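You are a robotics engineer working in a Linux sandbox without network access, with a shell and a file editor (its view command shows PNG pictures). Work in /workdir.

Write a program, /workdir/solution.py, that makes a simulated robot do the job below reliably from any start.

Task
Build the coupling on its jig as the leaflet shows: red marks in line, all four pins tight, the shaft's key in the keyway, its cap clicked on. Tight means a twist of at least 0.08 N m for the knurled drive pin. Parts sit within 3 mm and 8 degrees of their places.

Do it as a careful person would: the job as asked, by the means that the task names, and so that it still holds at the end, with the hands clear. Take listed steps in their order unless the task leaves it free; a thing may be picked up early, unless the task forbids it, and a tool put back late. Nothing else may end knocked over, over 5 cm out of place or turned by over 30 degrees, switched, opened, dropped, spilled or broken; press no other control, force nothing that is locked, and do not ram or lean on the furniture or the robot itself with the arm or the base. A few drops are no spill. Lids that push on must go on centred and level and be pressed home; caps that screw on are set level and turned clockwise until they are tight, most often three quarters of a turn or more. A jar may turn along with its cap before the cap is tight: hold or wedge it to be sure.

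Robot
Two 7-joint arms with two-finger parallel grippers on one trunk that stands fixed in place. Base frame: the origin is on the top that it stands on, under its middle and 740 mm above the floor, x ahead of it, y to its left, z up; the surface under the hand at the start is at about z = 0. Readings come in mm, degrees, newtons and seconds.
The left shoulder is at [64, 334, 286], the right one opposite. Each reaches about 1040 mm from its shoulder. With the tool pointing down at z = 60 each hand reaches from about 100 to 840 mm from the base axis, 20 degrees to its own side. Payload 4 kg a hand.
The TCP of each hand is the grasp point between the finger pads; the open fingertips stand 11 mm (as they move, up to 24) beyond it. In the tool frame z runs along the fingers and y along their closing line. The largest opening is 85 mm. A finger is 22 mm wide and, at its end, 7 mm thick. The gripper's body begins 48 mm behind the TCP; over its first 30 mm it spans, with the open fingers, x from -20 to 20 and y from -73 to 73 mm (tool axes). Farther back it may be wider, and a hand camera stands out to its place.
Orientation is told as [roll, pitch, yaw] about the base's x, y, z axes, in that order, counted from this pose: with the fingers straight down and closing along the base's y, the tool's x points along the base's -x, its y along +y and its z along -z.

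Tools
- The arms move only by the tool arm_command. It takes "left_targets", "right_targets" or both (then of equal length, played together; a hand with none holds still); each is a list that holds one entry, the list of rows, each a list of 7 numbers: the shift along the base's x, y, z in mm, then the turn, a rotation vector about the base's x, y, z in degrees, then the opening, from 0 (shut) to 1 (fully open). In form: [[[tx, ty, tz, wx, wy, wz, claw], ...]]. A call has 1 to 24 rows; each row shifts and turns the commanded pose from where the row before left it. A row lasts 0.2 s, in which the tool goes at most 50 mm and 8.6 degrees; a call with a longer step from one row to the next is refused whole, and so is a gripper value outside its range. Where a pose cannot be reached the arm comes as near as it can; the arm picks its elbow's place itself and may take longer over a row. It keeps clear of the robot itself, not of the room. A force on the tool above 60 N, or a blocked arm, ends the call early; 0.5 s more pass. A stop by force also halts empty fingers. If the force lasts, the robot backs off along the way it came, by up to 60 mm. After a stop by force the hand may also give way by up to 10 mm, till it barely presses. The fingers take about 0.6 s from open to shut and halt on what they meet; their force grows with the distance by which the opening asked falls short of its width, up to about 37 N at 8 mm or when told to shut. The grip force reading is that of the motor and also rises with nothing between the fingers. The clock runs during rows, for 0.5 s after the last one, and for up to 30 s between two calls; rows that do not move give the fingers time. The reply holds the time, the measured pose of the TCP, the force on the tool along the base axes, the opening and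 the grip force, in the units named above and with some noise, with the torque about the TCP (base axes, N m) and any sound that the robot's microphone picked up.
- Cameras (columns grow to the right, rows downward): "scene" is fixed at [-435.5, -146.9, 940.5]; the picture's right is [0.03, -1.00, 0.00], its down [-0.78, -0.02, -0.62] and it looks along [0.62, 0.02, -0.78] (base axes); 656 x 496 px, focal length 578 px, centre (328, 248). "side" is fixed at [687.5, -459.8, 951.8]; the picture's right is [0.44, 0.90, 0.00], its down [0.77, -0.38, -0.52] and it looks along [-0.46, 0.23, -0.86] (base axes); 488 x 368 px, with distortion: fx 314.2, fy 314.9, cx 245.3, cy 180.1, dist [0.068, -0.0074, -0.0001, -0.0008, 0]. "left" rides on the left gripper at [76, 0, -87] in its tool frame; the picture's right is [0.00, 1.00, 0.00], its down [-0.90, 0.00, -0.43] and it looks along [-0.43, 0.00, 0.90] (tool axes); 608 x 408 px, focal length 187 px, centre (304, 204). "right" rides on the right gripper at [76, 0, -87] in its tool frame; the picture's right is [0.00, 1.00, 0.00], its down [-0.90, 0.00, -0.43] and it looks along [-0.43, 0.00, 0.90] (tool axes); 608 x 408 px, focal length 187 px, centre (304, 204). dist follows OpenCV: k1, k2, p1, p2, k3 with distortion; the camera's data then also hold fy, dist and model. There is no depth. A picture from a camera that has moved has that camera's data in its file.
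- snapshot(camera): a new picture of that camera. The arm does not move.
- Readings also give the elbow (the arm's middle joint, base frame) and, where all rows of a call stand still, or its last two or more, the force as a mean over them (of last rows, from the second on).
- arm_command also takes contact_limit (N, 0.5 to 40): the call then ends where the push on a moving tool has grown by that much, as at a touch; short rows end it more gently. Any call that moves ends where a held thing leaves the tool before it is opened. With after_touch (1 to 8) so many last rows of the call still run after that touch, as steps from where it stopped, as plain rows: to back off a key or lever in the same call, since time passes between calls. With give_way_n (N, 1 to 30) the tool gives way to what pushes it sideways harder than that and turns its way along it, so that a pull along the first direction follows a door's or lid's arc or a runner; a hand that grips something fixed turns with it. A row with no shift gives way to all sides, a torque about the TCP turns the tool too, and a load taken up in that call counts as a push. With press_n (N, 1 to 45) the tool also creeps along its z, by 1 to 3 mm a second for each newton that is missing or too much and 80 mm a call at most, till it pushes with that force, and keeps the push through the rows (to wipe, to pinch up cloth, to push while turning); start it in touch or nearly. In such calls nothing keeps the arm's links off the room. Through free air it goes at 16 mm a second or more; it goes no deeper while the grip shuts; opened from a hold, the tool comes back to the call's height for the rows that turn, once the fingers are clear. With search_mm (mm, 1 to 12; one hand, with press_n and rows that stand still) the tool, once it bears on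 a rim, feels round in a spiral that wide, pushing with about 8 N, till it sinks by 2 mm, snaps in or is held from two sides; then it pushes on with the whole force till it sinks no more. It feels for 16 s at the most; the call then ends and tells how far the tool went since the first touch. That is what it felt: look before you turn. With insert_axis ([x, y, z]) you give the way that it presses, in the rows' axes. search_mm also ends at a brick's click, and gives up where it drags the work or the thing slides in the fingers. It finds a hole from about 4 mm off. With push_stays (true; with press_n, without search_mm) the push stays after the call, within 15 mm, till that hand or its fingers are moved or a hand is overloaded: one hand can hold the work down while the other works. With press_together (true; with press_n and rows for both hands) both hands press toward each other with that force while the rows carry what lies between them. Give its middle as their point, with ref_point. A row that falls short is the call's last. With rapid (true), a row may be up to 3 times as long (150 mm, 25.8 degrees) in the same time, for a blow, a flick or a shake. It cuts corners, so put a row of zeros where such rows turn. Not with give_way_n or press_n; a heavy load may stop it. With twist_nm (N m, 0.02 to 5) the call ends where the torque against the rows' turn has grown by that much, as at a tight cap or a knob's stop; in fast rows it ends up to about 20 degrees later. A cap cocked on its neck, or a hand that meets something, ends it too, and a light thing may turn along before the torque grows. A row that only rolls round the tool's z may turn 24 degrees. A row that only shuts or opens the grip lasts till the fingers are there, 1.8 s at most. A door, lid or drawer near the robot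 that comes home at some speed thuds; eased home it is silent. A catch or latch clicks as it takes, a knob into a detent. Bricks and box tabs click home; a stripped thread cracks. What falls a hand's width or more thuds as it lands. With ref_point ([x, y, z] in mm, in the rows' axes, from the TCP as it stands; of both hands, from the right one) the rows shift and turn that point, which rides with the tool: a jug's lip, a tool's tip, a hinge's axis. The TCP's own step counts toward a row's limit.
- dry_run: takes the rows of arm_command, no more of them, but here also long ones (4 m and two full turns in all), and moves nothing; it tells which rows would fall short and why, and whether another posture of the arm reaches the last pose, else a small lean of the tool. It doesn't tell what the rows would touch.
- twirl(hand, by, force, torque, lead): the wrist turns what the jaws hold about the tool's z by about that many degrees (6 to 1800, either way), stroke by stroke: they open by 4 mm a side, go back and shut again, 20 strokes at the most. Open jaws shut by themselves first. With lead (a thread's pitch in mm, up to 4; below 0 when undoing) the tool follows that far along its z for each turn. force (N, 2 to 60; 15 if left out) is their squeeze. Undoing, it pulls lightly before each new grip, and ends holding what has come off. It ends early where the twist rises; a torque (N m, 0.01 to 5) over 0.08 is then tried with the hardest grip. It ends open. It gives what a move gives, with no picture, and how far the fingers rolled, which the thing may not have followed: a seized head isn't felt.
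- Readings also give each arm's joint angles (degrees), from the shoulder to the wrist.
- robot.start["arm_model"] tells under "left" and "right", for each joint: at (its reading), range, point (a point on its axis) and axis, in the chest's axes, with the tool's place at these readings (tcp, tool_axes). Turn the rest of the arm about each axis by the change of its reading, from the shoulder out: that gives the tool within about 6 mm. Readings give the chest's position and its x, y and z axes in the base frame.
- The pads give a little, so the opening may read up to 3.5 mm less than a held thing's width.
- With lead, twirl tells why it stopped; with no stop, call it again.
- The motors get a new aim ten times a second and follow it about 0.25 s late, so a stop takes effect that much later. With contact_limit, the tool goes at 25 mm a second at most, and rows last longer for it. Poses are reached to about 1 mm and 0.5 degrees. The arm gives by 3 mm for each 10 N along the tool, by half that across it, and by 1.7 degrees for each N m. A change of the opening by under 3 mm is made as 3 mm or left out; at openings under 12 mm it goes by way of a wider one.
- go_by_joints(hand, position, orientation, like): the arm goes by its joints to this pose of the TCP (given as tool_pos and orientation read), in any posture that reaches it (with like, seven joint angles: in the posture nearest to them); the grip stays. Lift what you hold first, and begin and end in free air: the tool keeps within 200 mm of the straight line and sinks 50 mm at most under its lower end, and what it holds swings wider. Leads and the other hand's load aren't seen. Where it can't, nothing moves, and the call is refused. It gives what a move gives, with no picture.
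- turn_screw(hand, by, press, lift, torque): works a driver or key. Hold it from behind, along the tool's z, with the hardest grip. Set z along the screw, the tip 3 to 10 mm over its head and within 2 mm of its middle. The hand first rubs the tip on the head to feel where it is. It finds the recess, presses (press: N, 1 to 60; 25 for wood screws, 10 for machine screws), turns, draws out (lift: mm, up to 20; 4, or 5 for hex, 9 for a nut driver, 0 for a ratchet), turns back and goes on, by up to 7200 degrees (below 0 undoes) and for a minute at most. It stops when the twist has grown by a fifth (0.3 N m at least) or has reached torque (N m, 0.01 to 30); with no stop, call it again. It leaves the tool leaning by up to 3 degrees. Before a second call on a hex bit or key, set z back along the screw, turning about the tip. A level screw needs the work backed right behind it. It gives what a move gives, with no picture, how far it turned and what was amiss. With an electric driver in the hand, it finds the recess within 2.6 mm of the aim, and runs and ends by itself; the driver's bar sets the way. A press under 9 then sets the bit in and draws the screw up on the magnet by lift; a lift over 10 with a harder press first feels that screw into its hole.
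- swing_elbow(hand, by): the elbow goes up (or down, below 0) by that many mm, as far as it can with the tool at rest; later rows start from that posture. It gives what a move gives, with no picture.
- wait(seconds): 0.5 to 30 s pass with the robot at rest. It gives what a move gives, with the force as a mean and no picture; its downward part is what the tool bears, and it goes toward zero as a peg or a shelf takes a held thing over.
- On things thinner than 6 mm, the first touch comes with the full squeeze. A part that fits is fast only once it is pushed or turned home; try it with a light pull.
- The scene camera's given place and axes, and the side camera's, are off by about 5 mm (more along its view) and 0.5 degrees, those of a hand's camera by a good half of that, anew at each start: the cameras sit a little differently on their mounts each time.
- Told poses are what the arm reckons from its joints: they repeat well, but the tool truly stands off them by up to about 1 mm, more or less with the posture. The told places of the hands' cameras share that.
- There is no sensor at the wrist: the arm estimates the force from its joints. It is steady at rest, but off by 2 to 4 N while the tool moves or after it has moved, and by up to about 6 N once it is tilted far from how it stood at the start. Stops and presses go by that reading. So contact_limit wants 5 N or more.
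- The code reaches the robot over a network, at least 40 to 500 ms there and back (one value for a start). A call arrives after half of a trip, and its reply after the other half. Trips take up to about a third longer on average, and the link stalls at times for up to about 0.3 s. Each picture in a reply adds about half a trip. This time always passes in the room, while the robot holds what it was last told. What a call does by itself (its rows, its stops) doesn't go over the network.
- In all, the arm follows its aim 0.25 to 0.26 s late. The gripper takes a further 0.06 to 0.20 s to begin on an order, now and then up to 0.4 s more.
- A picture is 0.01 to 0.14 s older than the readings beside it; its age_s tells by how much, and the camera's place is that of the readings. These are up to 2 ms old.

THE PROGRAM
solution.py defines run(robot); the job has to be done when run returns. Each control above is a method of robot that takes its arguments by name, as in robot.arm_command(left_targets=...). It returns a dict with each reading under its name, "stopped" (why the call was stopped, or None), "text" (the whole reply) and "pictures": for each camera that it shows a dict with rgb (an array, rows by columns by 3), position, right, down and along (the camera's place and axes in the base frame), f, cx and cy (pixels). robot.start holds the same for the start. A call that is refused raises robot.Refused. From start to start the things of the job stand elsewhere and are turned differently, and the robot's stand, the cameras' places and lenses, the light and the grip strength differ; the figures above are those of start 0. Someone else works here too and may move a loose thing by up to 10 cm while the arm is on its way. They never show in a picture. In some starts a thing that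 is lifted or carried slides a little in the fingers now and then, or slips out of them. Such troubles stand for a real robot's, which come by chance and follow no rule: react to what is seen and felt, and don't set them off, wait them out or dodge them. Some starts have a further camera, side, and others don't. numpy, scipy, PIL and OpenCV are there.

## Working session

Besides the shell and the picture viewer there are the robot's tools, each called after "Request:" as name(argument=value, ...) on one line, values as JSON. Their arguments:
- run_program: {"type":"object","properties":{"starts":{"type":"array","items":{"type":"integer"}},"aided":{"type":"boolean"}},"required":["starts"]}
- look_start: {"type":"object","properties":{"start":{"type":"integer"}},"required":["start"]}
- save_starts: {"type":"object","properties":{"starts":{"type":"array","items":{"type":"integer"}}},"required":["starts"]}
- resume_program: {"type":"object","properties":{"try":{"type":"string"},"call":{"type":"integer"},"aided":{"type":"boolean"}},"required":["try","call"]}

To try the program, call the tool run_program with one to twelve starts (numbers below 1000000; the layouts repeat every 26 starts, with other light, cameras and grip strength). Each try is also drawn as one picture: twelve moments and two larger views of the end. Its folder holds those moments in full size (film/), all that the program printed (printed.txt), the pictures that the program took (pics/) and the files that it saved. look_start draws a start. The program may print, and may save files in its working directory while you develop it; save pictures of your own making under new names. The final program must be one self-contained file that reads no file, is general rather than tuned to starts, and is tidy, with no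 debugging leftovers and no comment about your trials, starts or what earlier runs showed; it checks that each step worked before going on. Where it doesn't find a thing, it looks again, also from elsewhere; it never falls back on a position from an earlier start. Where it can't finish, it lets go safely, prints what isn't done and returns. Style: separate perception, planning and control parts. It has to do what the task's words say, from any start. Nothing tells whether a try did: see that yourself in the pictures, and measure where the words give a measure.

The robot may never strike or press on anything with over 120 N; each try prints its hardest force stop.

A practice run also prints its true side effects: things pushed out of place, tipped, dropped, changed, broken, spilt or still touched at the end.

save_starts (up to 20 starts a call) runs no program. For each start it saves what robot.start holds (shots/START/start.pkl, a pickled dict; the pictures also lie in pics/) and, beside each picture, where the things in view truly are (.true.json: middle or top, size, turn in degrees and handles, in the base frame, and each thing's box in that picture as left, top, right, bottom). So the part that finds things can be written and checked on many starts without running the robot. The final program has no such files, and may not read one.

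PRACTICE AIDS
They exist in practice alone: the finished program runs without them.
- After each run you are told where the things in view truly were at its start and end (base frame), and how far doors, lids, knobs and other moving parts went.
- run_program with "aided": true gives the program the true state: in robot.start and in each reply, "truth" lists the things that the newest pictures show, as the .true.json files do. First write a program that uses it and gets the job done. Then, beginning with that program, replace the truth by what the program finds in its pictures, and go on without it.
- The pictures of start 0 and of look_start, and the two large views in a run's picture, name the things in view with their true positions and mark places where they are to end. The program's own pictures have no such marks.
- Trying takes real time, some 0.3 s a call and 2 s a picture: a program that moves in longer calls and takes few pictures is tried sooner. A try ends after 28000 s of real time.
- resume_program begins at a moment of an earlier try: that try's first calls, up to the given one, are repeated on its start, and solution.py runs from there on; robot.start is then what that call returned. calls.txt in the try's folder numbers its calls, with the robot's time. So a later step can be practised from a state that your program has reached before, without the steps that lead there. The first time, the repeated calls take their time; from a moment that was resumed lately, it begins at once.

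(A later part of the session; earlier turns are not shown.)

```bash
cd /workdir && cat src/00_doc.py src/10_geometry.py src/20_things.py
```

```text
"""Builds the pin and bush coupling on its jig, following the leaflet.

The cameras find the jig and the loose parts. One arm at a time then looks at a part closely, picks it up, carries it
low over the bench and feels it into its seat. A part that has moved, slipped or fallen over is searched for, set
right on the bench and fitted afresh.
"""
from contextlib import suppress
from dataclasses import dataclass, field

import cv2
import numpy as np
from scipy.ndimage import gaussian_filter1d, map_coordinates
from scipy.optimize import least_squares
from scipy.sparse.csgraph import dijkstra
from scipy.spatial.transform import Rotation

# ======================================================================================
# Geometry helpers (mm and degrees; a pose is a 4 x 4 matrix)
# ======================================================================================

UP = np.array([0.0, 0.0, 1.0])
TOOL_DOWN = np.diag([-1.0, 1.0, -1.0])
SIDES = ("left", "right")


def other_side(side):
    return SIDES[side == SIDES[0]]


def unit(v):
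    v = np.asarray(v, float)
    return v / np.maximum(np.linalg.norm(v, axis=-1, keepdims=True), 1e-9)


def wrap(angle):
    return (angle + 180.0) % 360.0 - 180.0


def direction(azimuth):
    a = np.radians(azimuth)
    return np.stack([np.cos(a), np.sin(a), np.zeros_like(a)], -1)


def azimuth_of(v):
    return np.degrees(np.arctan2(v[..., 1], v[..., 0]))


def spin(axis, angle):
    """Rotation matrices about the coordinate axis with that index."""
    a = np.radians(np.asarray(angle, float))
    i, j = (axis + 1) % 3, (axis + 2) % 3
    m = np.zeros(a.shape + (3, 3))
    m[..., axis, axis] = 1.0
    m[..., i, i] = m[..., j, j] = np.cos(a)
    m[..., j, i] = np.sin(a)
    m[..., i, j] = -np.sin(a)
    return m


def make_pose(position=(0, 0, 0), axes=np.eye(3)):
    position = np.asarray(position, float)
    pose = np.zeros(np.broadcast_shapes(position.shape[:-1], axes.shape[:-2]) + (4, 4))
    pose[..., :3, :3], pose[..., :3, 3], pose[..., 3, 3] = axes, position, 1.0
    return pose


def upright(position, yaw=0.0):
    return make_pose(position, spin(2, yaw))


def tool_pose(position, heading, lean=0.0):
    """Jaws level, the hand camera toward the heading, the fingers leaning that way too."""
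    return make_pose(position, spin(2, np.asarray(heading) + 180.0) @ spin(1, lean) @ TOOL_DOWN)


def shifted(pose, shift):
    return make_pose(pose[..., :3, 3] + shift, pose[..., :3, :3])


def backed_off(pose, distance):
    return shifted(pose, -distance * pose[..., :3, 2])


def apply(pose, points):
    """Points (n x 3) in the frame of each pose, told in the frame that the poses are in."""
    return np.asarray(points, float) @ np.swapaxes(pose[..., :3, :3], -1, -2) + pose[..., None, :3, 3]


def turn_between(start, end):
    return Rotation.from_matrix(end[:3, :3] @ start[:3, :3].T).as_rotvec(degrees=True)


def circle(radius, z=0.0, count=24, centre=(0.0, 0.0)):
    return radius * direction(np.arange(count) * 360.0 / count) + [centre[0], centre[1], z]


def grid(*axes):
    return np.stack(np.meshgrid(*axes, indexing="ij"), -1).reshape(-1, len(axes)).astype(float)


# ======================================================================================
# The work station and the parts
# ======================================================================================

# The jig's frame: origin on the bench under the fixed flange, x toward its red mark.
JIG_TOP = 62.3
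FLANGE_RADIUS = 60.0
FLANGE_PLATE = 12.0
HUB_RADIUS = 20.5
HOLES = 44.0 * direction(np.array([45.0, 135.0, 225.0, 315.0]))
JIG_PLATE = (0.0, 0.0, 124.0, 156.0, 10.0)  # middle x and y, then the size along x, y and z
RACKS = ((55.0, 210.0, 36.0, 176.0, 26.0), (55.0, -200.0, 46.0, 120.0, 14.0))
LEAFLET = (420.0, 193.0, 265.0)  # width, depth of its foot and height; its frame has x toward the reader
LEAFLET_LEAN = 30.0

# Room is left for boxes along the back wall, from so far to each side of the jig.
STOCK_ASIDE, STOCK_DEPTH, STOCK_HEIGHT = 370.0, 240.0, 135.0


@dataclass(frozen=True)
class Kind:
    """A turned part. Its frame has z along its axis from the end that goes in first, x toward its key or mark."""
    name: str
    count: int
    profile: tuple  # cylinders as (radius, from z, to z)
    colours: tuple  # one for each cylinder
    mouths: tuple = ()  # the rims of its holes as (radius, z, x, y)
    looks: tuple = ()  # its profile as pictures show it, where polished metal mirrors the bench
    bevel: float = 0.0  # how much smaller its rims look
    chamfer: float = 0.0  # how far from its ends they lie
    grip_depth: float = 0.0  # how far the fingertips reach over it when it is taken from above
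    keyed: bool = False
    reversible: bool = False

    @property
    def length(self):
        return self.profile[-1][2]

    @property
    def radius(self):
        return max(radius for radius, _, _ in self.profile)

    def radius_at(self, z):
        return max(radius for radius, z0, z1 in self.profile if z0 <= np.clip(z, 0.0, self.length) <= z1)


def bolt_circle(radius, z):
    return tuple((radius, z, x, y) for x, y, _ in HOLES)


JIG = Kind("jig", 1, ((FLANGE_RADIUS, JIG_TOP - 0.5, JIG_TOP),), ("pale",),
           (*bolt_circle(11.6, JIG_TOP), (10.4, JIG_TOP, 0, 0)))
BUSH = Kind("bush", 4, ((11.0, 0.0, 24.0),), ("orange",), ((5.35, 0.0, 0, 0), (5.35, 24.0, 0, 0)),
            bevel=0.2, chamfer=0.6, grip_depth=10.0, reversible=True)
SPIGOT = Kind("spigot", 1, ((10.0, 0.0, 34.0),), ("pale",), bevel=0.2, chamfer=0.8, grip_depth=15.0, reversible=True)
SPACER = Kind("spacer", 1, ((21.0, 0.0, 10.0),), ("orange",), ((10.5, 0.0, 0, 0), (10.5, 10.0, 0, 0)),
              bevel=0.4, grip_depth=8.0, reversible=True)
FLANGE = Kind("flange", 1, ((FLANGE_RADIUS, 0.0, FLANGE_PLATE), (HUB_RADIUS, FLANGE_PLATE, 30.0)), ("pale", "pale"),
              (*bolt_circle(6.3, FLANGE_PLATE), (10.1, 30.0, 0, 0)), grip_depth=15.0, keyed=True)
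PIN = Kind("pin", 4, ((5.0, 0.0, 24.0), (6.0, 24.0, 36.0), (8.5, 36.0, 60.0)), ("pale", "pale", "dark"),
           looks=((4.2, 1.0, 23.5), (5.5, 23.5, 35.5), (8.5, 35.5, 59.5)), bevel=0.3, grip_depth=14.0)
SHAFT = Kind("shaft", 1, ((10.0, 0.0, 76.0),), ("pale",), bevel=0.2, chamfer=0.8, grip_depth=26.0, keyed=True)
CAP = Kind("cap", 1, ((12.5, 0.0, 18.0),), ("red",), ((10.0, 0.0, 0, 0),), chamfer=1.2, grip_depth=14.0)
KINDS = (FLANGE, SPACER, CAP, BUSH, PIN, SHAFT, SPIGOT)


@dataclass(eq=False)
class Part:
    kind: Kind
    pose: np.ndarray
    fitted: bool = False
    turned: float = 0.0  # how far it has been screwed in

    @property
    def middle(self):
        return self.point(self.kind.length / 2)

    @property
    def tilt(self):
        return np.degrees(np.arccos(np.clip(self.pose[2, 2], -1.0, 1.0)))

    @property
    def lying(self):
        return 40.0 < self.tilt < 140.0

    @property
    def at_rest(self):
        """Whether it stands or lies the way that such parts are laid out."""
        return abs(self.tilt - 90.0) < 4.0 if self.kind is PIN else self.tilt < 6.0

    def point(self, along):
        return self.pose[:3, 3] + along * self.pose[:3, 2]

    def reversed(self):
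        """The same body with its ends changed round."""
        return Part(self.kind, self.pose @ make_pose(self.kind.length * UP, spin(0, 180.0)))


@dataclass
class Station:
    """What is known of the bench."""
    jig: np.ndarray = None
    leaflet: np.ndarray = None
    wall: float = None
    parts: list = field(default_factory=list)
    lost: list = field(default_factory=list)  # parts to look for, as they were last seen
    surveyed: bool = False  # whether the loose parts are where they are listed

    def loose(self, kind=None):
        return [part for part in self.parts if not part.fitted and kind in (None, part.kind)]

    def fitted(self, kind=None):
        return [part for part in self.parts if part.fitted and kind in (None, part.kind)]

    def free_places(self, kind):
        """The places on the jig, in its frame, that still wait for a part of this kind."""
        taken = [apply(np.linalg.inv(self.jig), [part.middle])[0] for part in self.fitted(kind)]
        return [place for place in (HOLES if kind.count > 1 else np.zeros((1, 3)))
                if all(np.linalg.norm((place - other)[:2]) > 15.0 for other in taken)]

    def coupling_top(self):
        """The point on the jig's axis that is as high as all that is fitted."""
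        return self.jig[:3, 3] + max([JIG_TOP] + [part.point(part.kind.length)[2] for part in self.fitted()]) * UP


def lying_pose(kind, middle, heading, rise=0.0):
    """A part on its side whose axis points to the heading, rising by that angle; its x points up."""
    axes = spin(2, np.asarray(heading) + 180.0) @ spin(1, rise - 90.0)
    return make_pose(middle - kind.length / 2 * axes[..., 2], axes)


def resting_pose(kind, middle, yaw):
    """The usual pose of a loose part on the bench: a pin lies, the others stand."""
    return lying_pose(PIN, (*middle[:2], PIN.radius), yaw) if kind is PIN else upright((*middle[:2], 0.0), yaw)


@dataclass(frozen=True)
class Seat:
    """Where a part is to go."""
    pose: np.ndarray
    entry: float = 0.0  # how far above that pose it meets the mouth of its hole
    short: float = 0.0  # how far above that pose the hand lets go of it
    freedom: float = 180.0  # how far it may be turned either way about the vertical
    on_bench: bool = False


# For each kind: the height of its foot over the fixed flange's top, then the seat's entry and short.
SEATS = {BUSH: (-16.0, 16.0, 4.0), SPIGOT: (-16.0, 16.0, 0.0), SPACER: (0.0, 18.0, 0.0), FLANGE: (10.0, 8.0, 0.0),
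         PIN: (-12.3, 34.3, 5.0), SHAFT: (18.0, 22.0, 0.0), CAP: (78.7, 15.3, 1.2)}


def seat_on(jig, kind, place=(0.0, 0.0, 0.0)):
    height, entry, short = SEATS[kind]
    return Seat(jig @ upright(place + (JIG_TOP + height) * UP), entry, short, 0.0 if kind.keyed else 180.0)


def seated_pose(jig, kind, place):
    """Where a part comes to rest once it is let go; a pin stands on its thread until it is turned."""
    seat = seat_on(jig, kind, place)
    return shifted(seat.pose, seat.short * (kind is PIN) * UP)
```

```bash
cd /workdir && cat src/80_job.py
```

```text
class Hands:
    """The handling of one part at a time: picking it up, fitting it, and putting it back if that fails."""

    TIGHTENING_TORQUE = 0.15
    THREAD_TURN = 900.0  # a pin turns at least so far before it is home
    STROKES = (60.0, 24.0)  # the shorter one is for tight spots
    TWIRL_TIPS = JIG_TOP + 42.2  # the fingertips' height on a pin's head: just above the hub

    def __init__(self, arms, eyes):
        self.arms, self.eyes, self.planner, self.station = arms, eyes, arms.planner, arms.planner.station

    # ---- picking up

    def aim_at(self, transfer):
        """Brings the hand near the part and looks. Gives the pose to grasp it from, or None if it has moved."""
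        part, planned = transfer.part, Part(transfer.part.kind, transfer.start)
        self.arms.set_opening(transfer.side, transfer.opening)
        self.arms.travel(transfer.side, transfer.pick.joints)
        self.eyes.confirm(transfer.side, part)
        if np.linalg.norm(part.middle - planned.middle) > 4.0 or np.linalg.norm(turn_between(planned.pose, part.pose)) > 8.0:
            return None
        return part.pose @ np.linalg.inv(planned.pose) @ transfer.pick.poses[3]

    def grasp(self, transfer, grasp):
        """Takes hold of the part; gives its pose in the hand, where the jaws have centred it."""
        arms, side, part = self.arms, transfer.side, transfer.part
        arms.move(side, backed_off(grasp, 30.0))
        arms.settle(side, backed_off(grasp, 30.0))
        if arms.feel_toward(side, grasp) < 2.5:
            arms.settle(side, grasp)
            arms.set_opening(side, 0.0)
            if self.holding(transfer):
                hold = np.linalg.inv(arms.pose(side)) @ part.pose
                return shifted(hold, (0.0, -apply(np.linalg.inv(arms.pose(side)), [grasp[:3, 3]])[0, 1], 0.0))
            arms.set_opening(side, transfer.opening)
        arms.move(side, backed_off(grasp, LOOK_DISTANCE))
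        if not part.at_rest:
            self.station.lost.append(part)
        raise Trouble(f"the hand did not get hold of the {part.kind.name}")

    def holding(self, transfer):
        return -3.5 < self.arms.width(transfer.side) - transfer.width < 2.5

    def keep(self, transfer):
        if not self.holding(transfer):
            raise Trouble(f"the {transfer.part.kind.name} slipped in the fingers")

    # ---- putting down

    def let_go(self, transfer):
        arms, side = self.arms, transfer.side
        arms.set_opening(side, min(arms.width(side), transfer.width + 3.0) + RELEASE_PLAY)
        arms.load[side] = np.zeros((0, 4))
        arms.move(side, backed_off(arms.pose(side), 50.0))

    def set_down(self, transfer, target):
        arms, side = self.arms, transfer.side
        arms.feel_toward(side, shifted(target, 12.0 * UP))
        arms.feel_toward(side, shifted(target, -0.5 * UP), 10.0, 6.0)
        if arms.width(side) < 4.0:
            raise Trouble(f"the {transfer.part.kind.name} slipped out of the hand")
        self.let_go(transfer)

    def insert(self, transfer, target):
        """Lowers the part into its seat, feeling for the hole if it meets the rim."""
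        arms, side, seat = self.arms, transfer.side, transfer.seat
        depth = seat.entry - seat.short
        above = shifted(target, (depth + 4.0) * UP)

        def height():
            self.keep(transfer)
            return arms.pose(side)[2, 3] - target[2, 3]

        if arms.feel_toward(side, above) < 2.5:
            arms.settle(side, above)
            self.keep(transfer)
            arms.feel_toward(side, shifted(target, -0.7 * UP), 10.0, 6.0)
        for _ in range(2):
            if 2.5 < height() < depth + 6.0:
                arms.rows(side, np.zeros((8, 6)), press_n=9.0, insert_axis=[0, 0, -1], search_mm=5.0)
        if not -5.0 < height() < min(depth / 2, 8.0):
            arms.move(side, shifted(arms.pose(side), (depth + HOVER_HEIGHT - height()) * UP), 40.0)
            raise Trouble(f"the {transfer.part.kind.name} did not go in")

    def click_on(self, side):
        """Presses the cap, which sits on the shaft, until it is heard to snap."""
        arms, start = self.arms, self.arms.pose(side)
        for depth in (5.0, 8.0, 11.0, None):
            if any("snap" in sound for sound in arms.sounds):
                push = max(arms.reading[f"{side}_wrist_force"][2] - 3.0, 0.0)
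                arms.move(side, shifted(arms.pose(side), 0.3 * push * UP), 10.0)
                return
            if depth:
                arms.move(side, shifted(start, -depth * UP), 5.0, contact_limit=32.0)
        arms.move(side, shifted(start, (SEATS[CAP][1] + HOVER_HEIGHT) * UP), 40.0)
        raise Trouble("the cap did not click")

    def fit(self, transfer, hold, place):
        """Puts the held part, which hovers over its seat, into it."""
        arms, side, part = self.arms, transfer.side, transfer.part
        base = self.eyes.see_coupling(side)
        seat = seat_on(base, part.kind, place)
        axes = base[:3, :3] @ self.station.jig[:3, :3].T @ transfer.place.poses[2][:3, :3]
        arms.sounds.clear()
        self.insert(transfer, make_pose(seat.pose[:3, 3] + seat.short * UP - axes @ hold[:3, 3], axes))
        if part.kind is CAP:
            self.click_on(side)
        self.let_go(transfer)
        part.pose = seated_pose(base, part.kind, place)
        part.fitted = part.kind is not FLANGE or self.eyes.marks_in_line([arms.look(side)], part)

    # ---- whole moves

    def carry_out(self, transfer, place=None):
        """Takes a part to a spot on the bench, or to that place on the jig."""
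        arms, side, part = self.arms, transfer.side, transfer.part
        grasp = self.aim_at(transfer)
        if grasp is None:
            return
        hold = self.grasp(transfer, grasp)
        self.station.parts.remove(part)
        arms.load[side] = part_spheres(part.kind, hold)
        lifted = shifted(grasp, transfer.pick.poses[5][:3, 3] - transfer.pick.poses[4][:3, 3])
        posture, _ = self.planner.models[side].follow(self.planner.joints[side], lifted)
        path = arms.find_way(side, posture, transfer.place.joints)
        if path is None:
            self.let_go(transfer)
            self.station.parts.append(part)
            raise Trouble(f"no clear way to carry the {part.kind.name}")
        try:
            arms.move(side, lifted)
            self.keep(transfer)
            arms.travel(side, transfer.place.joints, path)
            self.keep(transfer)
            if transfer.seat.on_bench:
                self.set_down(transfer, transfer.place.poses[2])
                part.pose = transfer.end
            else:
                self.fit(transfer, hold, place)
        except Trouble:
            self.take_back(transfer, hold, posture, grasp)
            raise
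        self.station.parts.append(part)
        if part.fitted:
            self.eyes.check_seat(side, part)

    def take_back(self, transfer, hold, posture, grasp):
        """After a mishap: puts the part back where it was picked up, or else notes where it left the hand."""
        arms, side, part = self.arms, transfer.side, transfer.part
        arms.call("wait", seconds=0.5)
        if arms.width(side) > 4.0:
            with suppress(Trouble):
                arms.travel(side, posture)
                self.set_down(transfer, grasp)
                self.station.parts.append(part)
                return
        if arms.width(side) > 4.0:
            lowest = (apply(arms.pose(side), arms.spheres(side)[:, :3])[:, 2] - arms.spheres(side)[:, 3]).min()
            with suppress(Trouble):
                arms.feel_toward(side, shifted(arms.pose(side), -lowest * UP))
        self.station.lost.append(Part(part.kind, arms.pose(side) @ hold))
        self.let_go(transfer)

    def stance_at(self, pin, stroke):
        """The best way for an arm to take a pin's head from above with room to roll by a stroke, or None."""
        width = 2 * PIN.radius
        grips = tool_pose((*pin.pose[:2, 3], self.TWIRL_TIPS + fingertip_reach(width)), np.arange(0.0, 360.0, 7.5))
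        hand = hand_spheres(width + 10.0)
        swept = np.vstack([np.column_stack([hand[:, :3] @ turn.T, hand[:, 3]])
                           for turn in spin(2, np.linspace(-10.0, stroke + 5.0, 6))])
        poses = np.stack([backed_off(grips, 50.0), grips], 1)
        ways = [way for side in SIDES for way in self.planner.reach(side, poses, [hand, swept], [])]
        return min(ways, key=lambda way: way.cost + (way.joints[6] / 100) ** 2, default=None)

    def tighten(self, pin):
        """Turns a pin that stands in its hole until it is tight."""
        arms, width = self.arms, 2 * PIN.radius
        for stroke in self.STROKES:
            way = self.stance_at(pin, stroke)
            if way:
                break
        else:
            raise Trouble("a pin is out of reach")
        side = way.side
        arms.set_opening(side, width + 10.0)
        arms.travel(side, way.joints)
        flange = Post(self.station.jig[:3, 3], FLANGE_RADIUS, JIG_TOP + 21.0, 0.0)
        share, pose = fit_edges([arms.look(side)], PIN, pin.pose, [flange], 3.0)
        if share > 0.3:
            pin.pose = pose
        tight = self.screw_in(side, pin, make_pose((*pin.pose[:2, 3], way.poses[1][2, 3]), way.poses[1][:3, :3]), stroke)
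        arms.set_opening(side, width + 10.0)
        arms.move(side, backed_off(arms.pose(side), 50.0))
        if not tight:
            raise Trouble("a pin did not come tight")
        pin.pose = shifted(pin.pose, -SEATS[PIN][2] * UP)

    def screw_in(self, side, pin, grip, stroke):
        """Twirls a pin; tells whether its thread has run out and the twist reaches the torque on grip after grip."""
        arms, stops = self.arms, 0
        for _ in range(int(2400 / stroke)):
            if arms.feel_toward(side, grip) > 2.5:
                break
            reading = arms.call("twirl", hand=side, by=stroke, force=15, torque=self.TIGHTENING_TORQUE)
            pin.turned += reading["fingers rolled"]
            if reading["stopped"] and "torque" not in reading["stopped"]:
                break
            stops = stops + 1 if reading["stopped"] else 0
            if stops >= (2 if pin.turned > self.THREAD_TURN else 5):
                return True
        return False


class Job:
    """The leaflet's steps in their order, each tried again after a fresh look if it goes wrong."""

    ATTEMPTS = 10

    def __init__(self, robot):
        self.station = Station()
        self.planner = Planner(robot.start, self.station)
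        self.transfers = TransferPlanner(self.planner)
        self.arms = Arms(robot, self.planner)
        self.eyes = Eyes(self.arms)
        self.hands = Hands(self.arms, self.eyes)
        self.steps = [("find the jig", self.find_jig),
                      ("find the parts", self.eyes.take_stock),
                      ("make room", self.make_room),
                      *((f"put in bush {k}", self.fit, BUSH, k) for k in (1, 2, 3, 4)),
                      ("put in the spigot", self.fit, SPIGOT),
                      ("put on the spacer", self.fit, SPACER),
                      ("put on the flange, red marks in line", self.fit, FLANGE),
                      *((f"put in pin {k}", self.fit, PIN, k) for k in (1, 2, 3, 4)),
                      *((f"tighten pin {k}", self.tighten, k) for k in (1, 2, 3, 4)),
                      ("put in the shaft, key in the keyway", self.fit, SHAFT),
                      ("click on the cap", self.fit, CAP)]

    def find_jig(self):
        self.eyes.find_station()
        self.planner.choose_rest()

    def make_room(self):
        """Brings into the open what is propped up, or what the hands could not get at beside the finished coupling."""
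        for kind in (PIN, SHAFT, CAP) * 2:
            self.eyes.find_lost()
            for part in [p for p in self.station.loose(kind) if not p.at_rest or self.transfers.hemmed_in(p)]:
                transfer = self.transfers.aside(part)
                if transfer:
                    with suppress(Trouble):
                        self.hands.carry_out(transfer)

    def fit(self, kind, number=1):
        """Goes on until so many parts of a kind are on the jig."""
        station = self.station
        for _ in range(12):
            self.eyes.find_lost()
            if len(station.fitted(kind)) >= number:
                return
            if kind in (PIN, SHAFT, CAP):
                self.fit(FLANGE)
            parts, place = station.loose(kind), station.free_places(kind)[0]
            if not parts:
                station.lost.append(Part(kind, station.jig))
                raise Trouble(f"no {kind.name} is in sight")
            known = kind is not SHAFT or not parts[0].at_rest or self.eyes.study_key(parts[0])
            transfer = self.transfers.choose(parts, seat_on(station.jig, kind, place), lambda part: known and part.at_rest)
            transfer = transfer or self.transfers.clearing(parts[0])
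            if transfer is None:
                station.lost.append(parts[0])
                raise Trouble(f"no way to bring a {kind.name} to its place")
            try:
                self.hands.carry_out(transfer, place)
            except Trouble:
                self.transfers.failed_grasps.append(transfer.pick.poses[3])
                raise
        raise Trouble(f"the {kind.name} did not get to its place")

    def tighten(self, number):
        self.hands.tighten(self.station.fitted(PIN)[number - 1])

    def attempt(self, name, action, *arguments):
        for _ in range(self.ATTEMPTS):
            try:
                action(*arguments)
                return True
            except (Trouble, self.arms.robot.Refused) as trouble:
                print(f"{name}: {trouble}")
        return False

    def run(self):
        while self.steps and self.attempt(*self.steps[0]):
            self.steps.pop(0)
        for side in sorted(self.planner.rest, key=self.arms.resting.__contains__):
            self.attempt(f"clear the {side} hand", self.arms.rest, side)
        print("Not done: " + "; ".join(step[0] for step in self.steps) if self.steps else "The coupling is built.")


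def run(robot):
    Job(robot).run()
```

```bash
cd /workdir && cat src/37_strays.py src/70_look.py
```

```text
class ColourVolume:
    """For each point of a box, how well all the views that see it agree on a colour there."""

    STEP = 2.0

    def __init__(self, views, colours, solids, centre, half_size):
        self.half_counts = np.ceil(np.asarray(half_size) / (3 * self.STEP)).astype(int) * 3 + 1
        self.corner, shape = centre - self.STEP * self.half_counts, tuple(2 * self.half_counts + 1)
        first = self.corner + self.STEP * np.moveaxis(np.indices((3, *shape[1:])), 0, -1)
        slabs = [self._slab(views, colours, solids, first + (self.STEP * k, 0, 0)) for k in range(0, shape[0], 3)]
        self.values = dict(zip(colours, np.concatenate(slabs, 1)))

    @staticmethod
    def _slab(views, colours, solids, cells):
        points, coarse = cells.reshape(3, -1, 3), cells[1, 1::3, 1::3]
        doubt, seen = np.zeros((len(colours), *points.shape[:2])), 0.0
        for view in views:
            lines = sight_lines(coarse.reshape(-1, 3), view.pose[:3, 3])[:, 14::2]
            free = np.reshape(least_gap(solids, lines, np.zeros(lines.shape[1]), 1.0) > 0, coarse.shape[:2])
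            free = np.kron(free, np.ones((3, 3))).ravel() * view.shows(points)
            pixels, seen = view.project(points), seen + free
            doubt += [free * (1.0 - sample(view.colour(colour), pixels)) ** 2 for colour in colours]
        trust = (1.0 - 0.6 ** (seen + 1)) * np.all([solid.gap(points) > -2.0 for solid in solids], axis=0)
        return np.float32(trust * np.exp(-2.0 * doubt)).reshape(-1, *cells.shape[:3])

    def at(self, colour, points):
        return map_coordinates(self.values[colour], np.moveaxis(points - self.corner, -1, 0) / self.STEP, order=1)

    def best_shift(self, probes, reach):
        """Where, within reach of the box's middle, weighted points fit best: as (score, place)."""
        low = self.half_counts - np.int32(np.asarray(reach) / self.STEP)
        size = 2 * (self.half_counts - low) + 1
        total = np.zeros(size, np.float32)
        for colour, points, weight in probes:
            for i, j, k in low + np.round(points / self.STEP).astype(int):
                total += weight * self.values[colour][i:i + size[0], j:j + size[1], k:k + size[2]]
        return total.max(), self.corner + self.STEP * (low + np.unravel_index(total.argmax(), size))


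def colour_probes(kind):
    """Points about a part's middle as (colour, points, weight): those in it count for, those round it against."""
    probes = []
    for (radius, z0, z1), colour in zip(kind.looks or kind.profile, kind.colours):
        heights = np.linspace(z0 + 1.5, z1 - 1.5, int((z1 - z0) / 12) + 2)
        count = 8 if radius < 15.0 else 14
        inside = np.vstack([circle(max(radius - 2.0, 0.6 * radius), z, count) for z in heights])
        outside = np.vstack([circle(radius + 3.5, z, count) for z in heights]
                            + [circle(0.7 * radius, z, count) for z in (z0 - 3.5, z1 + 3.5) if not 0 < z < kind.length])
        share = (z1 - z0) / kind.length
        probes += [(colour, points - kind.length / 2 * UP, sign * share / len(points))
                   for points, sign in ((inside, 1), (outside, -1))]
    return probes


def fit_stray(views, kind, place, reach, solids):
    """A part that may lie any way within reach (x, y, z) of a place. Gives how sure that is, and the part."""
    probes, random = colour_probes(kind), np.random.default_rng(0)
    half_size = np.add(reach, np.hypot(kind.radius, kind.length / 2) + 6.0)
    volume = ColourVolume(views, set(kind.colours), solids, place, half_size)
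    guesses = []
    for rise in range(90, -1 if kind.reversible or kind is FLANGE else -91, -15):
        for heading in np.linspace(0, 360, max(1, round(24 * np.cos(np.radians(rise)))), endpoint=False):
            axes = lying_pose(kind, place, heading, rise)[:3, :3]
            score, middle = volume.best_shift([(c, points @ axes.T, w) for c, points, w in probes], reach)
            guesses.append((score, make_pose(middle, axes)))
    distinct = []
    for _, frame in sorted(guesses, key=lambda guess: -guess[0]):
        if all(frame[:3, 2] @ f[:3, 2] < 0.9 or np.linalg.norm(frame[:3, 3] - f[:3, 3]) > 10.0 for f in distinct):
            distinct.append(frame)

    def colour_score(frames):
        return sum(w * volume.at(c, apply(frames, points)).sum(-1) for c, points, w in probes)

    rated = []
    for frame in distinct[:8]:
        for size in (1.0, 0.6, 0.3):
            frames = frame @ offset_pose(size * random.normal(0, 1, (300, 6)) * [1.5, 1.5, 1.5, 5.0, 5.0, 0.0])
            frame = frames[np.argmax(colour_score(frames))]
        part = Part(kind, frame @ upright(-kind.length / 2 * UP))
        for guess in [part] if kind.reversible or len(kind.profile) > 1 else [part, part.reversed()]:
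            share = polish_stray(views, guess, solids)
            rated.append((share * np.sqrt(max(colour_score(guess.pose @ upright(kind.length / 2 * UP)), 0.01)), guess))
    return max(rated, key=lambda pair: pair[0])


def fit_on_metal(views, kind, place, solids):
    """A part that stands or lies about a place on a surface of its own colour, so that only its edges tell it."""
    poses = [upright(place + shift) for shift in grid([-28, 28], [-28, 28], [0])]
    poses += [lying_pose(kind, place + kind.radius * UP, heading) for heading in np.arange(0.0, 180.0, 12.0)]
    parts = [Part(kind, fit_edges(views, kind, pose, solids, 30.0)[1]) for pose in poses]
    return max(((0.45 * polish_stray(views, part, solids), part) for part in parts), key=lambda pair: pair[0])


def fit_standing(views, kind, place, solids):
    """A polished part that stands about a place; its sides mirror the bench, so only its top and its edges tell it."""
    top = TopView(views, place, 70.0, 1.5)
    score, middle, _ = top.peak(*top.match(part_pattern(kind)))
    part = Part(kind, resting_pose(kind, middle, 0.0))
    return score * refine_part(views, part, solids) * (not buried(part, solids)), part


def buried(part, solids):
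    """Whether a part would take up room that something else has."""
    return (least_gap(solids, part_spheres(part.kind, part.pose)[:, None, :3], np.zeros(1)) < 0.0).mean() >= 0.4


def polish_stray(views, part, solids):
    """Sets a part's whole pose by its edges; gives the share of them that the views bear out, or 0 if it cannot be there."""
    kind = part.kind
    if kind is FLANGE:
        turn_to_mark(views, part)
    frame, freedoms = part.pose @ upright(kind.length / 2 * UP), list(range(6 if kind is FLANGE else 5))
    share, part.pose = polish(views, kind, part.pose, solids, frame, freedoms, (2.5, 2.0, 1.25))
    if kind.reversible and part.tilt > 90.0:
        part.pose = part.reversed().pose
    return 0.0 if buried(part, solids) else share


def settle_stray(views, part, solids):
    """Sets a part that nearly stands or lies on the open bench exactly so."""
    kind, axis = part.kind, part.pose[:3, 2]
    if min(part.tilt, 180.0 - part.tilt) < 12.0 and abs(part.middle[2] - kind.length / 2) < 4.0:
        axis, height = np.sign(axis[2]) * UP, kind.length / 2
    elif abs(part.tilt - 90.0) < 12.0 and abs(part.middle[2] - kind.radius) < 4.0:
        axis, height = unit(axis * (1, 1, 0)), kind.radius
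    else:
        return
    across = unit(np.cross(axis, part.pose[:3, 0]))
    part.pose = make_pose(part.middle * (1, 1, 0) + height * UP - kind.length / 2 * axis,
                          np.column_stack([np.cross(across, axis), across, axis]))
    refine_part(views, part, solids)


def shows_colours(view, part):
    """Whether a view has the part's colours where it is taken to be."""
    shares = []
    for (radius, z0, z1), colour in zip(part.kind.profile, part.kind.colours):
        core = [circle(0.4 * radius, z, 6) for z in np.linspace(z0, z1, 7)[1:-1]]
        shares.append(sample(view.colour(colour), view.project(apply(part.pose, core))))
    return np.mean(shares) > 0.6


def shows_in_seat(views, part, solids):
    """Whether views from all sides show a part in that pose on the jig: its edges, and the colour of its top."""
    kind = part.kind
    top = apply(part.pose, circle(0.7 * kind.profile[-1][0], kind.length, 12))[None]
    colour = np.concatenate([sample(view.colour(kind.colours[-1]), view.project(top))[view.shows(top)] for view in views])
    return colour.sum() > 0.45 * len(colour) and fit_edges(views, kind, part.pose, solids, 1.0)[0] > 0.33


def hide_listed(view, station):
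    """Blanks the jig and the listed parts out of a view, and gives it."""
    walls = [(*direction(azimuth), FLANGE_RADIUS) for azimuth in np.arange(0.0, 360.0, 30.0)]
    view.hide_block(Block(station.jig, [*walls, (0, 0, 1, JIG_TOP), (0, 0, -1, -JIG_PLATE[4])], 1.0))
    for part in station.parts:
        view.hide_spheres(part_spheres(part.kind, part.pose))
    return view


def unexplained_spots(views, station, kind, near, half_size):
    """Places on the bench where the views show a patch of this kind's colours, the likeliest first."""
    top = TopView(views, near, half_size, 3.0)
    size = np.sqrt(kind.radius * max(kind.radius, kind.length / 2)) / 3.0
    score = np.zeros(top.cells.shape[:2], np.float32)
    for colour in set(kind.colours):
        free = open_bench(station, top.cells, (JIG_PLATE, *RACKS) if colour == "dark" else (), 4.0)
        for height in (12.0, max(30.0, kind.length * (kind is not PIN))):
            shown = top.layer(height, colour) * free
            patch = cv2.GaussianBlur(shown, (0, 0), 0.5 * size) - 2.0 * cv2.GaussianBlur(shown, (0, 0), 3.0 * size)
            score = np.maximum(score, patch)
    score *= 0.6 + 0.4 * np.exp(-np.linalg.norm((top.cells - near)[..., :2], axis=-1) / 150.0)
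    spots = []
    while score.max() > 0.1 and len(spots) < 3:
        spots.append(top.cells[np.unravel_index(score.argmax(), score.shape)])
        score[np.linalg.norm(top.cells - spots[-1], axis=-1) < kind.radius + kind.length / 2 + 10.0] = 0.0
    return spots


class Eyes:
    """Carries the hand cameras about and keeps what is known of the station up to date."""

    SURVEYS = (grid([-110, 130], [-400, -140, 120, 380], [0]), grid([-190, 10, 210], [-520, -260, 0, 260, 520], [0]))
    SURVEY_AIM = (35, 0, 230)
    # Views of the jig as (turn about it, distance, lean).
    ROUND_TRIP = ((-135, 85, 0), (-45, 85, 0), (0, 85, 45), (0, 220, 0), (45, 85, 0), (135, 85, 0), (135, 85, -30))

    def __init__(self, arms):
        self.arms, self.planner, self.station = arms, arms.planner, arms.planner.station
        self.jig_as_seen = {}

    def find_station(self):
        """Finds the jig, the leaflet and the wall; the hands turn to look about if that is needed."""
        arms, station = self.arms, self.station
        views = [arms.view_of(camera, picture) for camera, picture in arms.reading["pictures"].items()]
        sweeps = {side: 80.0 * np.sign(self.planner.joints[side][6] * self.planner.models[side].signs[6]) for side in SIDES}
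        for least, rise in ((0.45, 40.0), (0.45, 0.0), (0.25, 0.0), (0.25, None)):
            jig_score, jig = find_jig(views)
            leaflet_score, leaflet = find_leaflet(views, jig)
            if min(jig_score, leaflet_score) > least:
                station.jig, station.leaflet, station.wall = jig, leaflet, find_back_wall(views, jig)
                return
            for side in SIDES if rise is not None else ():
                arms.move(side, shifted(arms.pose(side), rise * UP))
                pose = arms.pose(side)
                arms.move(side, make_pose(pose[:3, 3], spin(2, sweeps[side]) @ pose[:3, :3]))
                views.append(arms.look(side))
        raise Trouble("the jig was not found")

    def viewpoint(self, target, aim, sides=SIDES, heading=None, lean=0.0):
        ways = [self.planner.viewpoint(side, target, aim, self.arms.spheres(side), heading, lean) for side in sides]
        return min(filter(None, ways), key=lambda way: way.cost, default=None)

    def look_from(self, way):
        self.arms.travel(way.side, way.joints)
        return self.arms.look(way.side)

    def calibrate(self, side):
        """Finds how the hand camera truly sits, by looking at the jig from all round."""
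        top, views = self.station.jig[:3, 3] + JIG_TOP * UP, []
        heading = azimuth_of(top - self.planner.models[side].base)
        for turn, distance, lean in self.ROUND_TRIP:
            way = self.viewpoint(top, (0, 0, distance), [side], heading + turn, lean)
            if way:
                views.append(self.look_from(way))
        fix, jig, match = calibrate_camera(views, self.station.jig)
        if len(views) < 3 or match < 0.4:
            raise Trouble(f"the {side} camera did not make out the jig")
        self.arms.camera_fix[side] = fix
        self.station.jig = self.jig_as_seen[side] = jig
        return views

    def survey(self, targets):
        """Both arms look over their share of these places."""
        shares, views = {side: [] for side in SIDES}, []
        for target in targets:
            way = self.viewpoint(target, self.SURVEY_AIM)
            if way:
                shares[way.side].append(target)
        for side in sorted(SIDES, key=lambda s: np.linalg.norm(self.planner.models[s].base - self.station.jig[:3, 3])):
            if side not in self.jig_as_seen:
                views += self.calibrate(side)
            while shares[side]:
                here = self.arms.pose(side)[:3, 3]
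                shares[side].sort(key=lambda target: -np.linalg.norm(target - here))
                way = self.viewpoint(shares[side].pop(), self.SURVEY_AIM, [side])
                if way:
                    views.append(self.look_from(way))
        return views

    def take_stock(self):
        """Lists the loose parts, looking from more places if some are not seen at first."""
        station, views = self.station, []
        for targets in self.SURVEYS:
            views += self.survey(apply(station.jig, targets))
            found = list_parts(views, station)
            if len(found) == sum(kind.count for kind in KINDS):
                break
        station.parts = [part for part in found if in_the_open(station, part)]
        for part in found:
            if not in_the_open(station, part) and not self.inspect(part.kind, part.middle):
                station.lost.append(part)
        for kind in KINDS:
            unseen = kind.count - sum(part.kind is kind for part in found)
            station.lost += [Part(kind, station.jig) for _ in range(unseen)]
        station.surveyed = True

    def look_round(self, target, distance, sides=SIDES):
        """Close views of a point from all sides, by one arm as far as it can."""
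        views = []
        for heading in (0.0, 90.0, 180.0, 270.0):
            way = self.viewpoint(target, (0, 0, distance), sides, heading, -10.0)
            if way:
                views.append(self.look_from(way))
                sides = [way.side]
        return views

    def inspect(self, kind, place):
        """Looks closely for a part that lies about a place in any way, and lists it; tells whether it is there."""
        views = self.look_round(place * (1, 1, 0) + 12.0 * UP, 90.0 + kind.radius)
        return (self.list_stray(views, kind, fit_stray, place * (1, 1, 0) + 26.0 * UP, (24.0, 24.0, 24.0))
                or kind in (SHAFT, SPIGOT) and self.list_stray(views, kind, fit_standing, place))

    def list_stray(self, views, kind, finder, *where):
        station, solids = self.station, self.planner.known_solids() + [FLOOR]
        sureness, part = finder(views, kind, *where, solids) if views else (0.0, None)
        if sureness < 0.2:
            return False
        if kind is SHAFT and part.lying:
            part = max(part, part.reversed(), key=lambda end: key_step(views, end))
        elif kind is SHAFT:
            turn_to_key(views, part, solids)
        if in_the_open(station, part):
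            settle_stray(views, part, solids)
        station.parts.append(part)
        return True

    def list_seated(self, views, kind):
        """Lists a part that has dropped into a free seat of its own; tells whether there is one."""
        for place in self.station.free_places(kind) if views else ():
            part = Part(kind, seated_pose(self.jig_as_seen[views[0].name], kind, place))
            if shows_in_seat(views, part, self.planner.known_solids()):
                part.fitted = kind is not CAP and (kind is not FLANGE or self.marks_in_line(views, part))
                self.station.parts.append(part)
                return True
        return False

    def check_seat(self, side, part):
        """Looks at a part that this arm has just put in its seat; one that does not show there counts as lost."""
        views = self.look_round(self.station.coupling_top(), 110.0, [side])
        if views and not shows_in_seat(views, part, self.planner.known_solids([part])):
            self.station.lost.append(part)
            raise Trouble(f"the {part.kind.name} does not show in its seat")

    def search(self, lost):
        """Looks for a part near where it was last seen, on the coupling, and then all over the bench."""
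        station, kind, views, tried = self.station, lost.kind, [], []
        last, top = lost.middle * (1, 1, 0), station.coupling_top()
        close = self.look_round(top, 110.0) if np.linalg.norm((last - top)[:2]) < 150.0 else []
        if self.list_seated(close, kind):
            return True
        rounds = [(260.0, last + circle(90.0, 0.0, 4)), *((800.0, apply(station.jig, t)) for t in self.SURVEYS)]
        for half_size, targets in rounds:
            views += [hide_listed(view, station) for view in self.survey(targets)]
            for spot in unexplained_spots(views, station, kind, last, half_size) if views else ():
                if all(np.linalg.norm(spot - other) > 15.0 for other in tried):
                    tried.append(spot)
                    if self.inspect(kind, spot):
                        return True
            level = station.jig[:3, 3] + (JIG_TOP + (SEATS[FLANGE][0] + FLANGE.length) * (kind is SHAFT)) * UP
            if kind in (SPIGOT, SHAFT) and self.list_stray(close, kind, fit_on_metal, level):
                return True
            if self.list_stray(close, kind, fit_stray, top, (60.0, 60.0, 36.0)):
                return True
            close = []
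        return False

    def find_lost(self):
        station = self.station
        while station.lost:
            station.parts = [part for part in station.parts if part is not station.lost[0]]
            station.surveyed = False
            found = self.search(station.lost[0])
            station.surveyed = True
            print(f"The {station.lost.pop(0).kind.name} was {'found again' if found else 'not found'}.")

    def confirm(self, side, part):
        """Sets a loose part's pose by a close look, which it gives."""
        station, view, solids = self.station, self.arms.look(side), self.planner.bench_solids([part])
        seen = Part(part.kind, part.pose)
        share = refine_part([view], seen, solids)
        if share < 0.55 and not part.at_rest and shows_colours(view, part):
            return view
        if share < 0.55:
            others = [other for other in station.parts if other is not part]
            for _, near in find_parts([view], station, part.middle, 130, 1.5, [part.kind], 0.25):
                if in_the_open(station, near) and not any(overlap(near, other) for other in others):
                    near_share = refine_part([view], near, solids)
                    if near_share > share + 0.1:
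                        share, seen = near_share, near
        if share < 0.36:
            station.lost.append(part)
            raise Trouble(f"the {part.kind.name} is not where it was")
        part.pose = seen.pose
        return view

    def study_key(self, shaft):
        """Walks round the standing shaft until its key faces the camera; tells whether the key was seen."""
        heading, seen = None, False
        for _ in range(8):
            way = self.viewpoint(shaft.middle - 24.0 * UP, (0, 0, 125), heading=heading, lean=-15.0)
            if way is None:
                break
            self.arms.travel(way.side, way.joints)
            view = self.confirm(way.side, shaft)
            camera = azimuth_of(view.pose[:3, 3] - shaft.middle)
            if turn_to_key([view], shaft, self.planner.bench_solids([shaft])):
                heading = azimuth_of(shaft.pose[:3, 0])
                if seen or abs(wrap(camera - heading)) < 30.0:
                    return True
                seen = True
            elif seen:
                break
            else:
                heading = (camera if heading is None else heading) + 70.0
        return seen

    def marks_in_line(self, views, flange):
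        """Sets the seated flange's turn by its red mark and its holes; tells whether it is in line with the jig's mark."""
        marked = Part(FLANGE, flange.pose)
        if turn_to_mark(views, marked) > 0.3:
            flange.pose = marked.pose
        refine_part(views, flange, [])
        return abs(wrap(azimuth_of(flange.pose[:3, 0]) - azimuth_of(self.station.jig[:3, 0]))) < 4.0

    def see_coupling(self, side):
        """The jig's frame as this arm's camera finds it now; once the flange is on, its holes are what counts."""
        view = self.arms.look(side)
        solids = [solid for part in self.station.fitted() if part.kind is not FLANGE for solid in part_solids(part, 0.5)]
        jig = self.jig_as_seen[side]
        for flange in self.station.fitted(FLANGE):
            guess = upright((*jig[:2, 3], flange.pose[2, 3]), azimuth_of(flange.pose[:3, 0]))
            share, pose = fit_edges([view], FLANGE, guess, solids, 2.0, 15.0)
            if share < 0.3:
                self.station.lost.append(flange)
                raise Trouble("the flange does not seem to sit as it did")
            flange.pose = pose if share > 0.4 else guess
            return shifted(flange.pose, -flange.pose[2, 3] * UP)
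        share, pose = fit_edges([view], JIG, jig, solids, 2.0, 2.5)
        self.jig_as_seen[side] = pose if share > 0.4 else jig
        return self.jig_as_seen[side]
```

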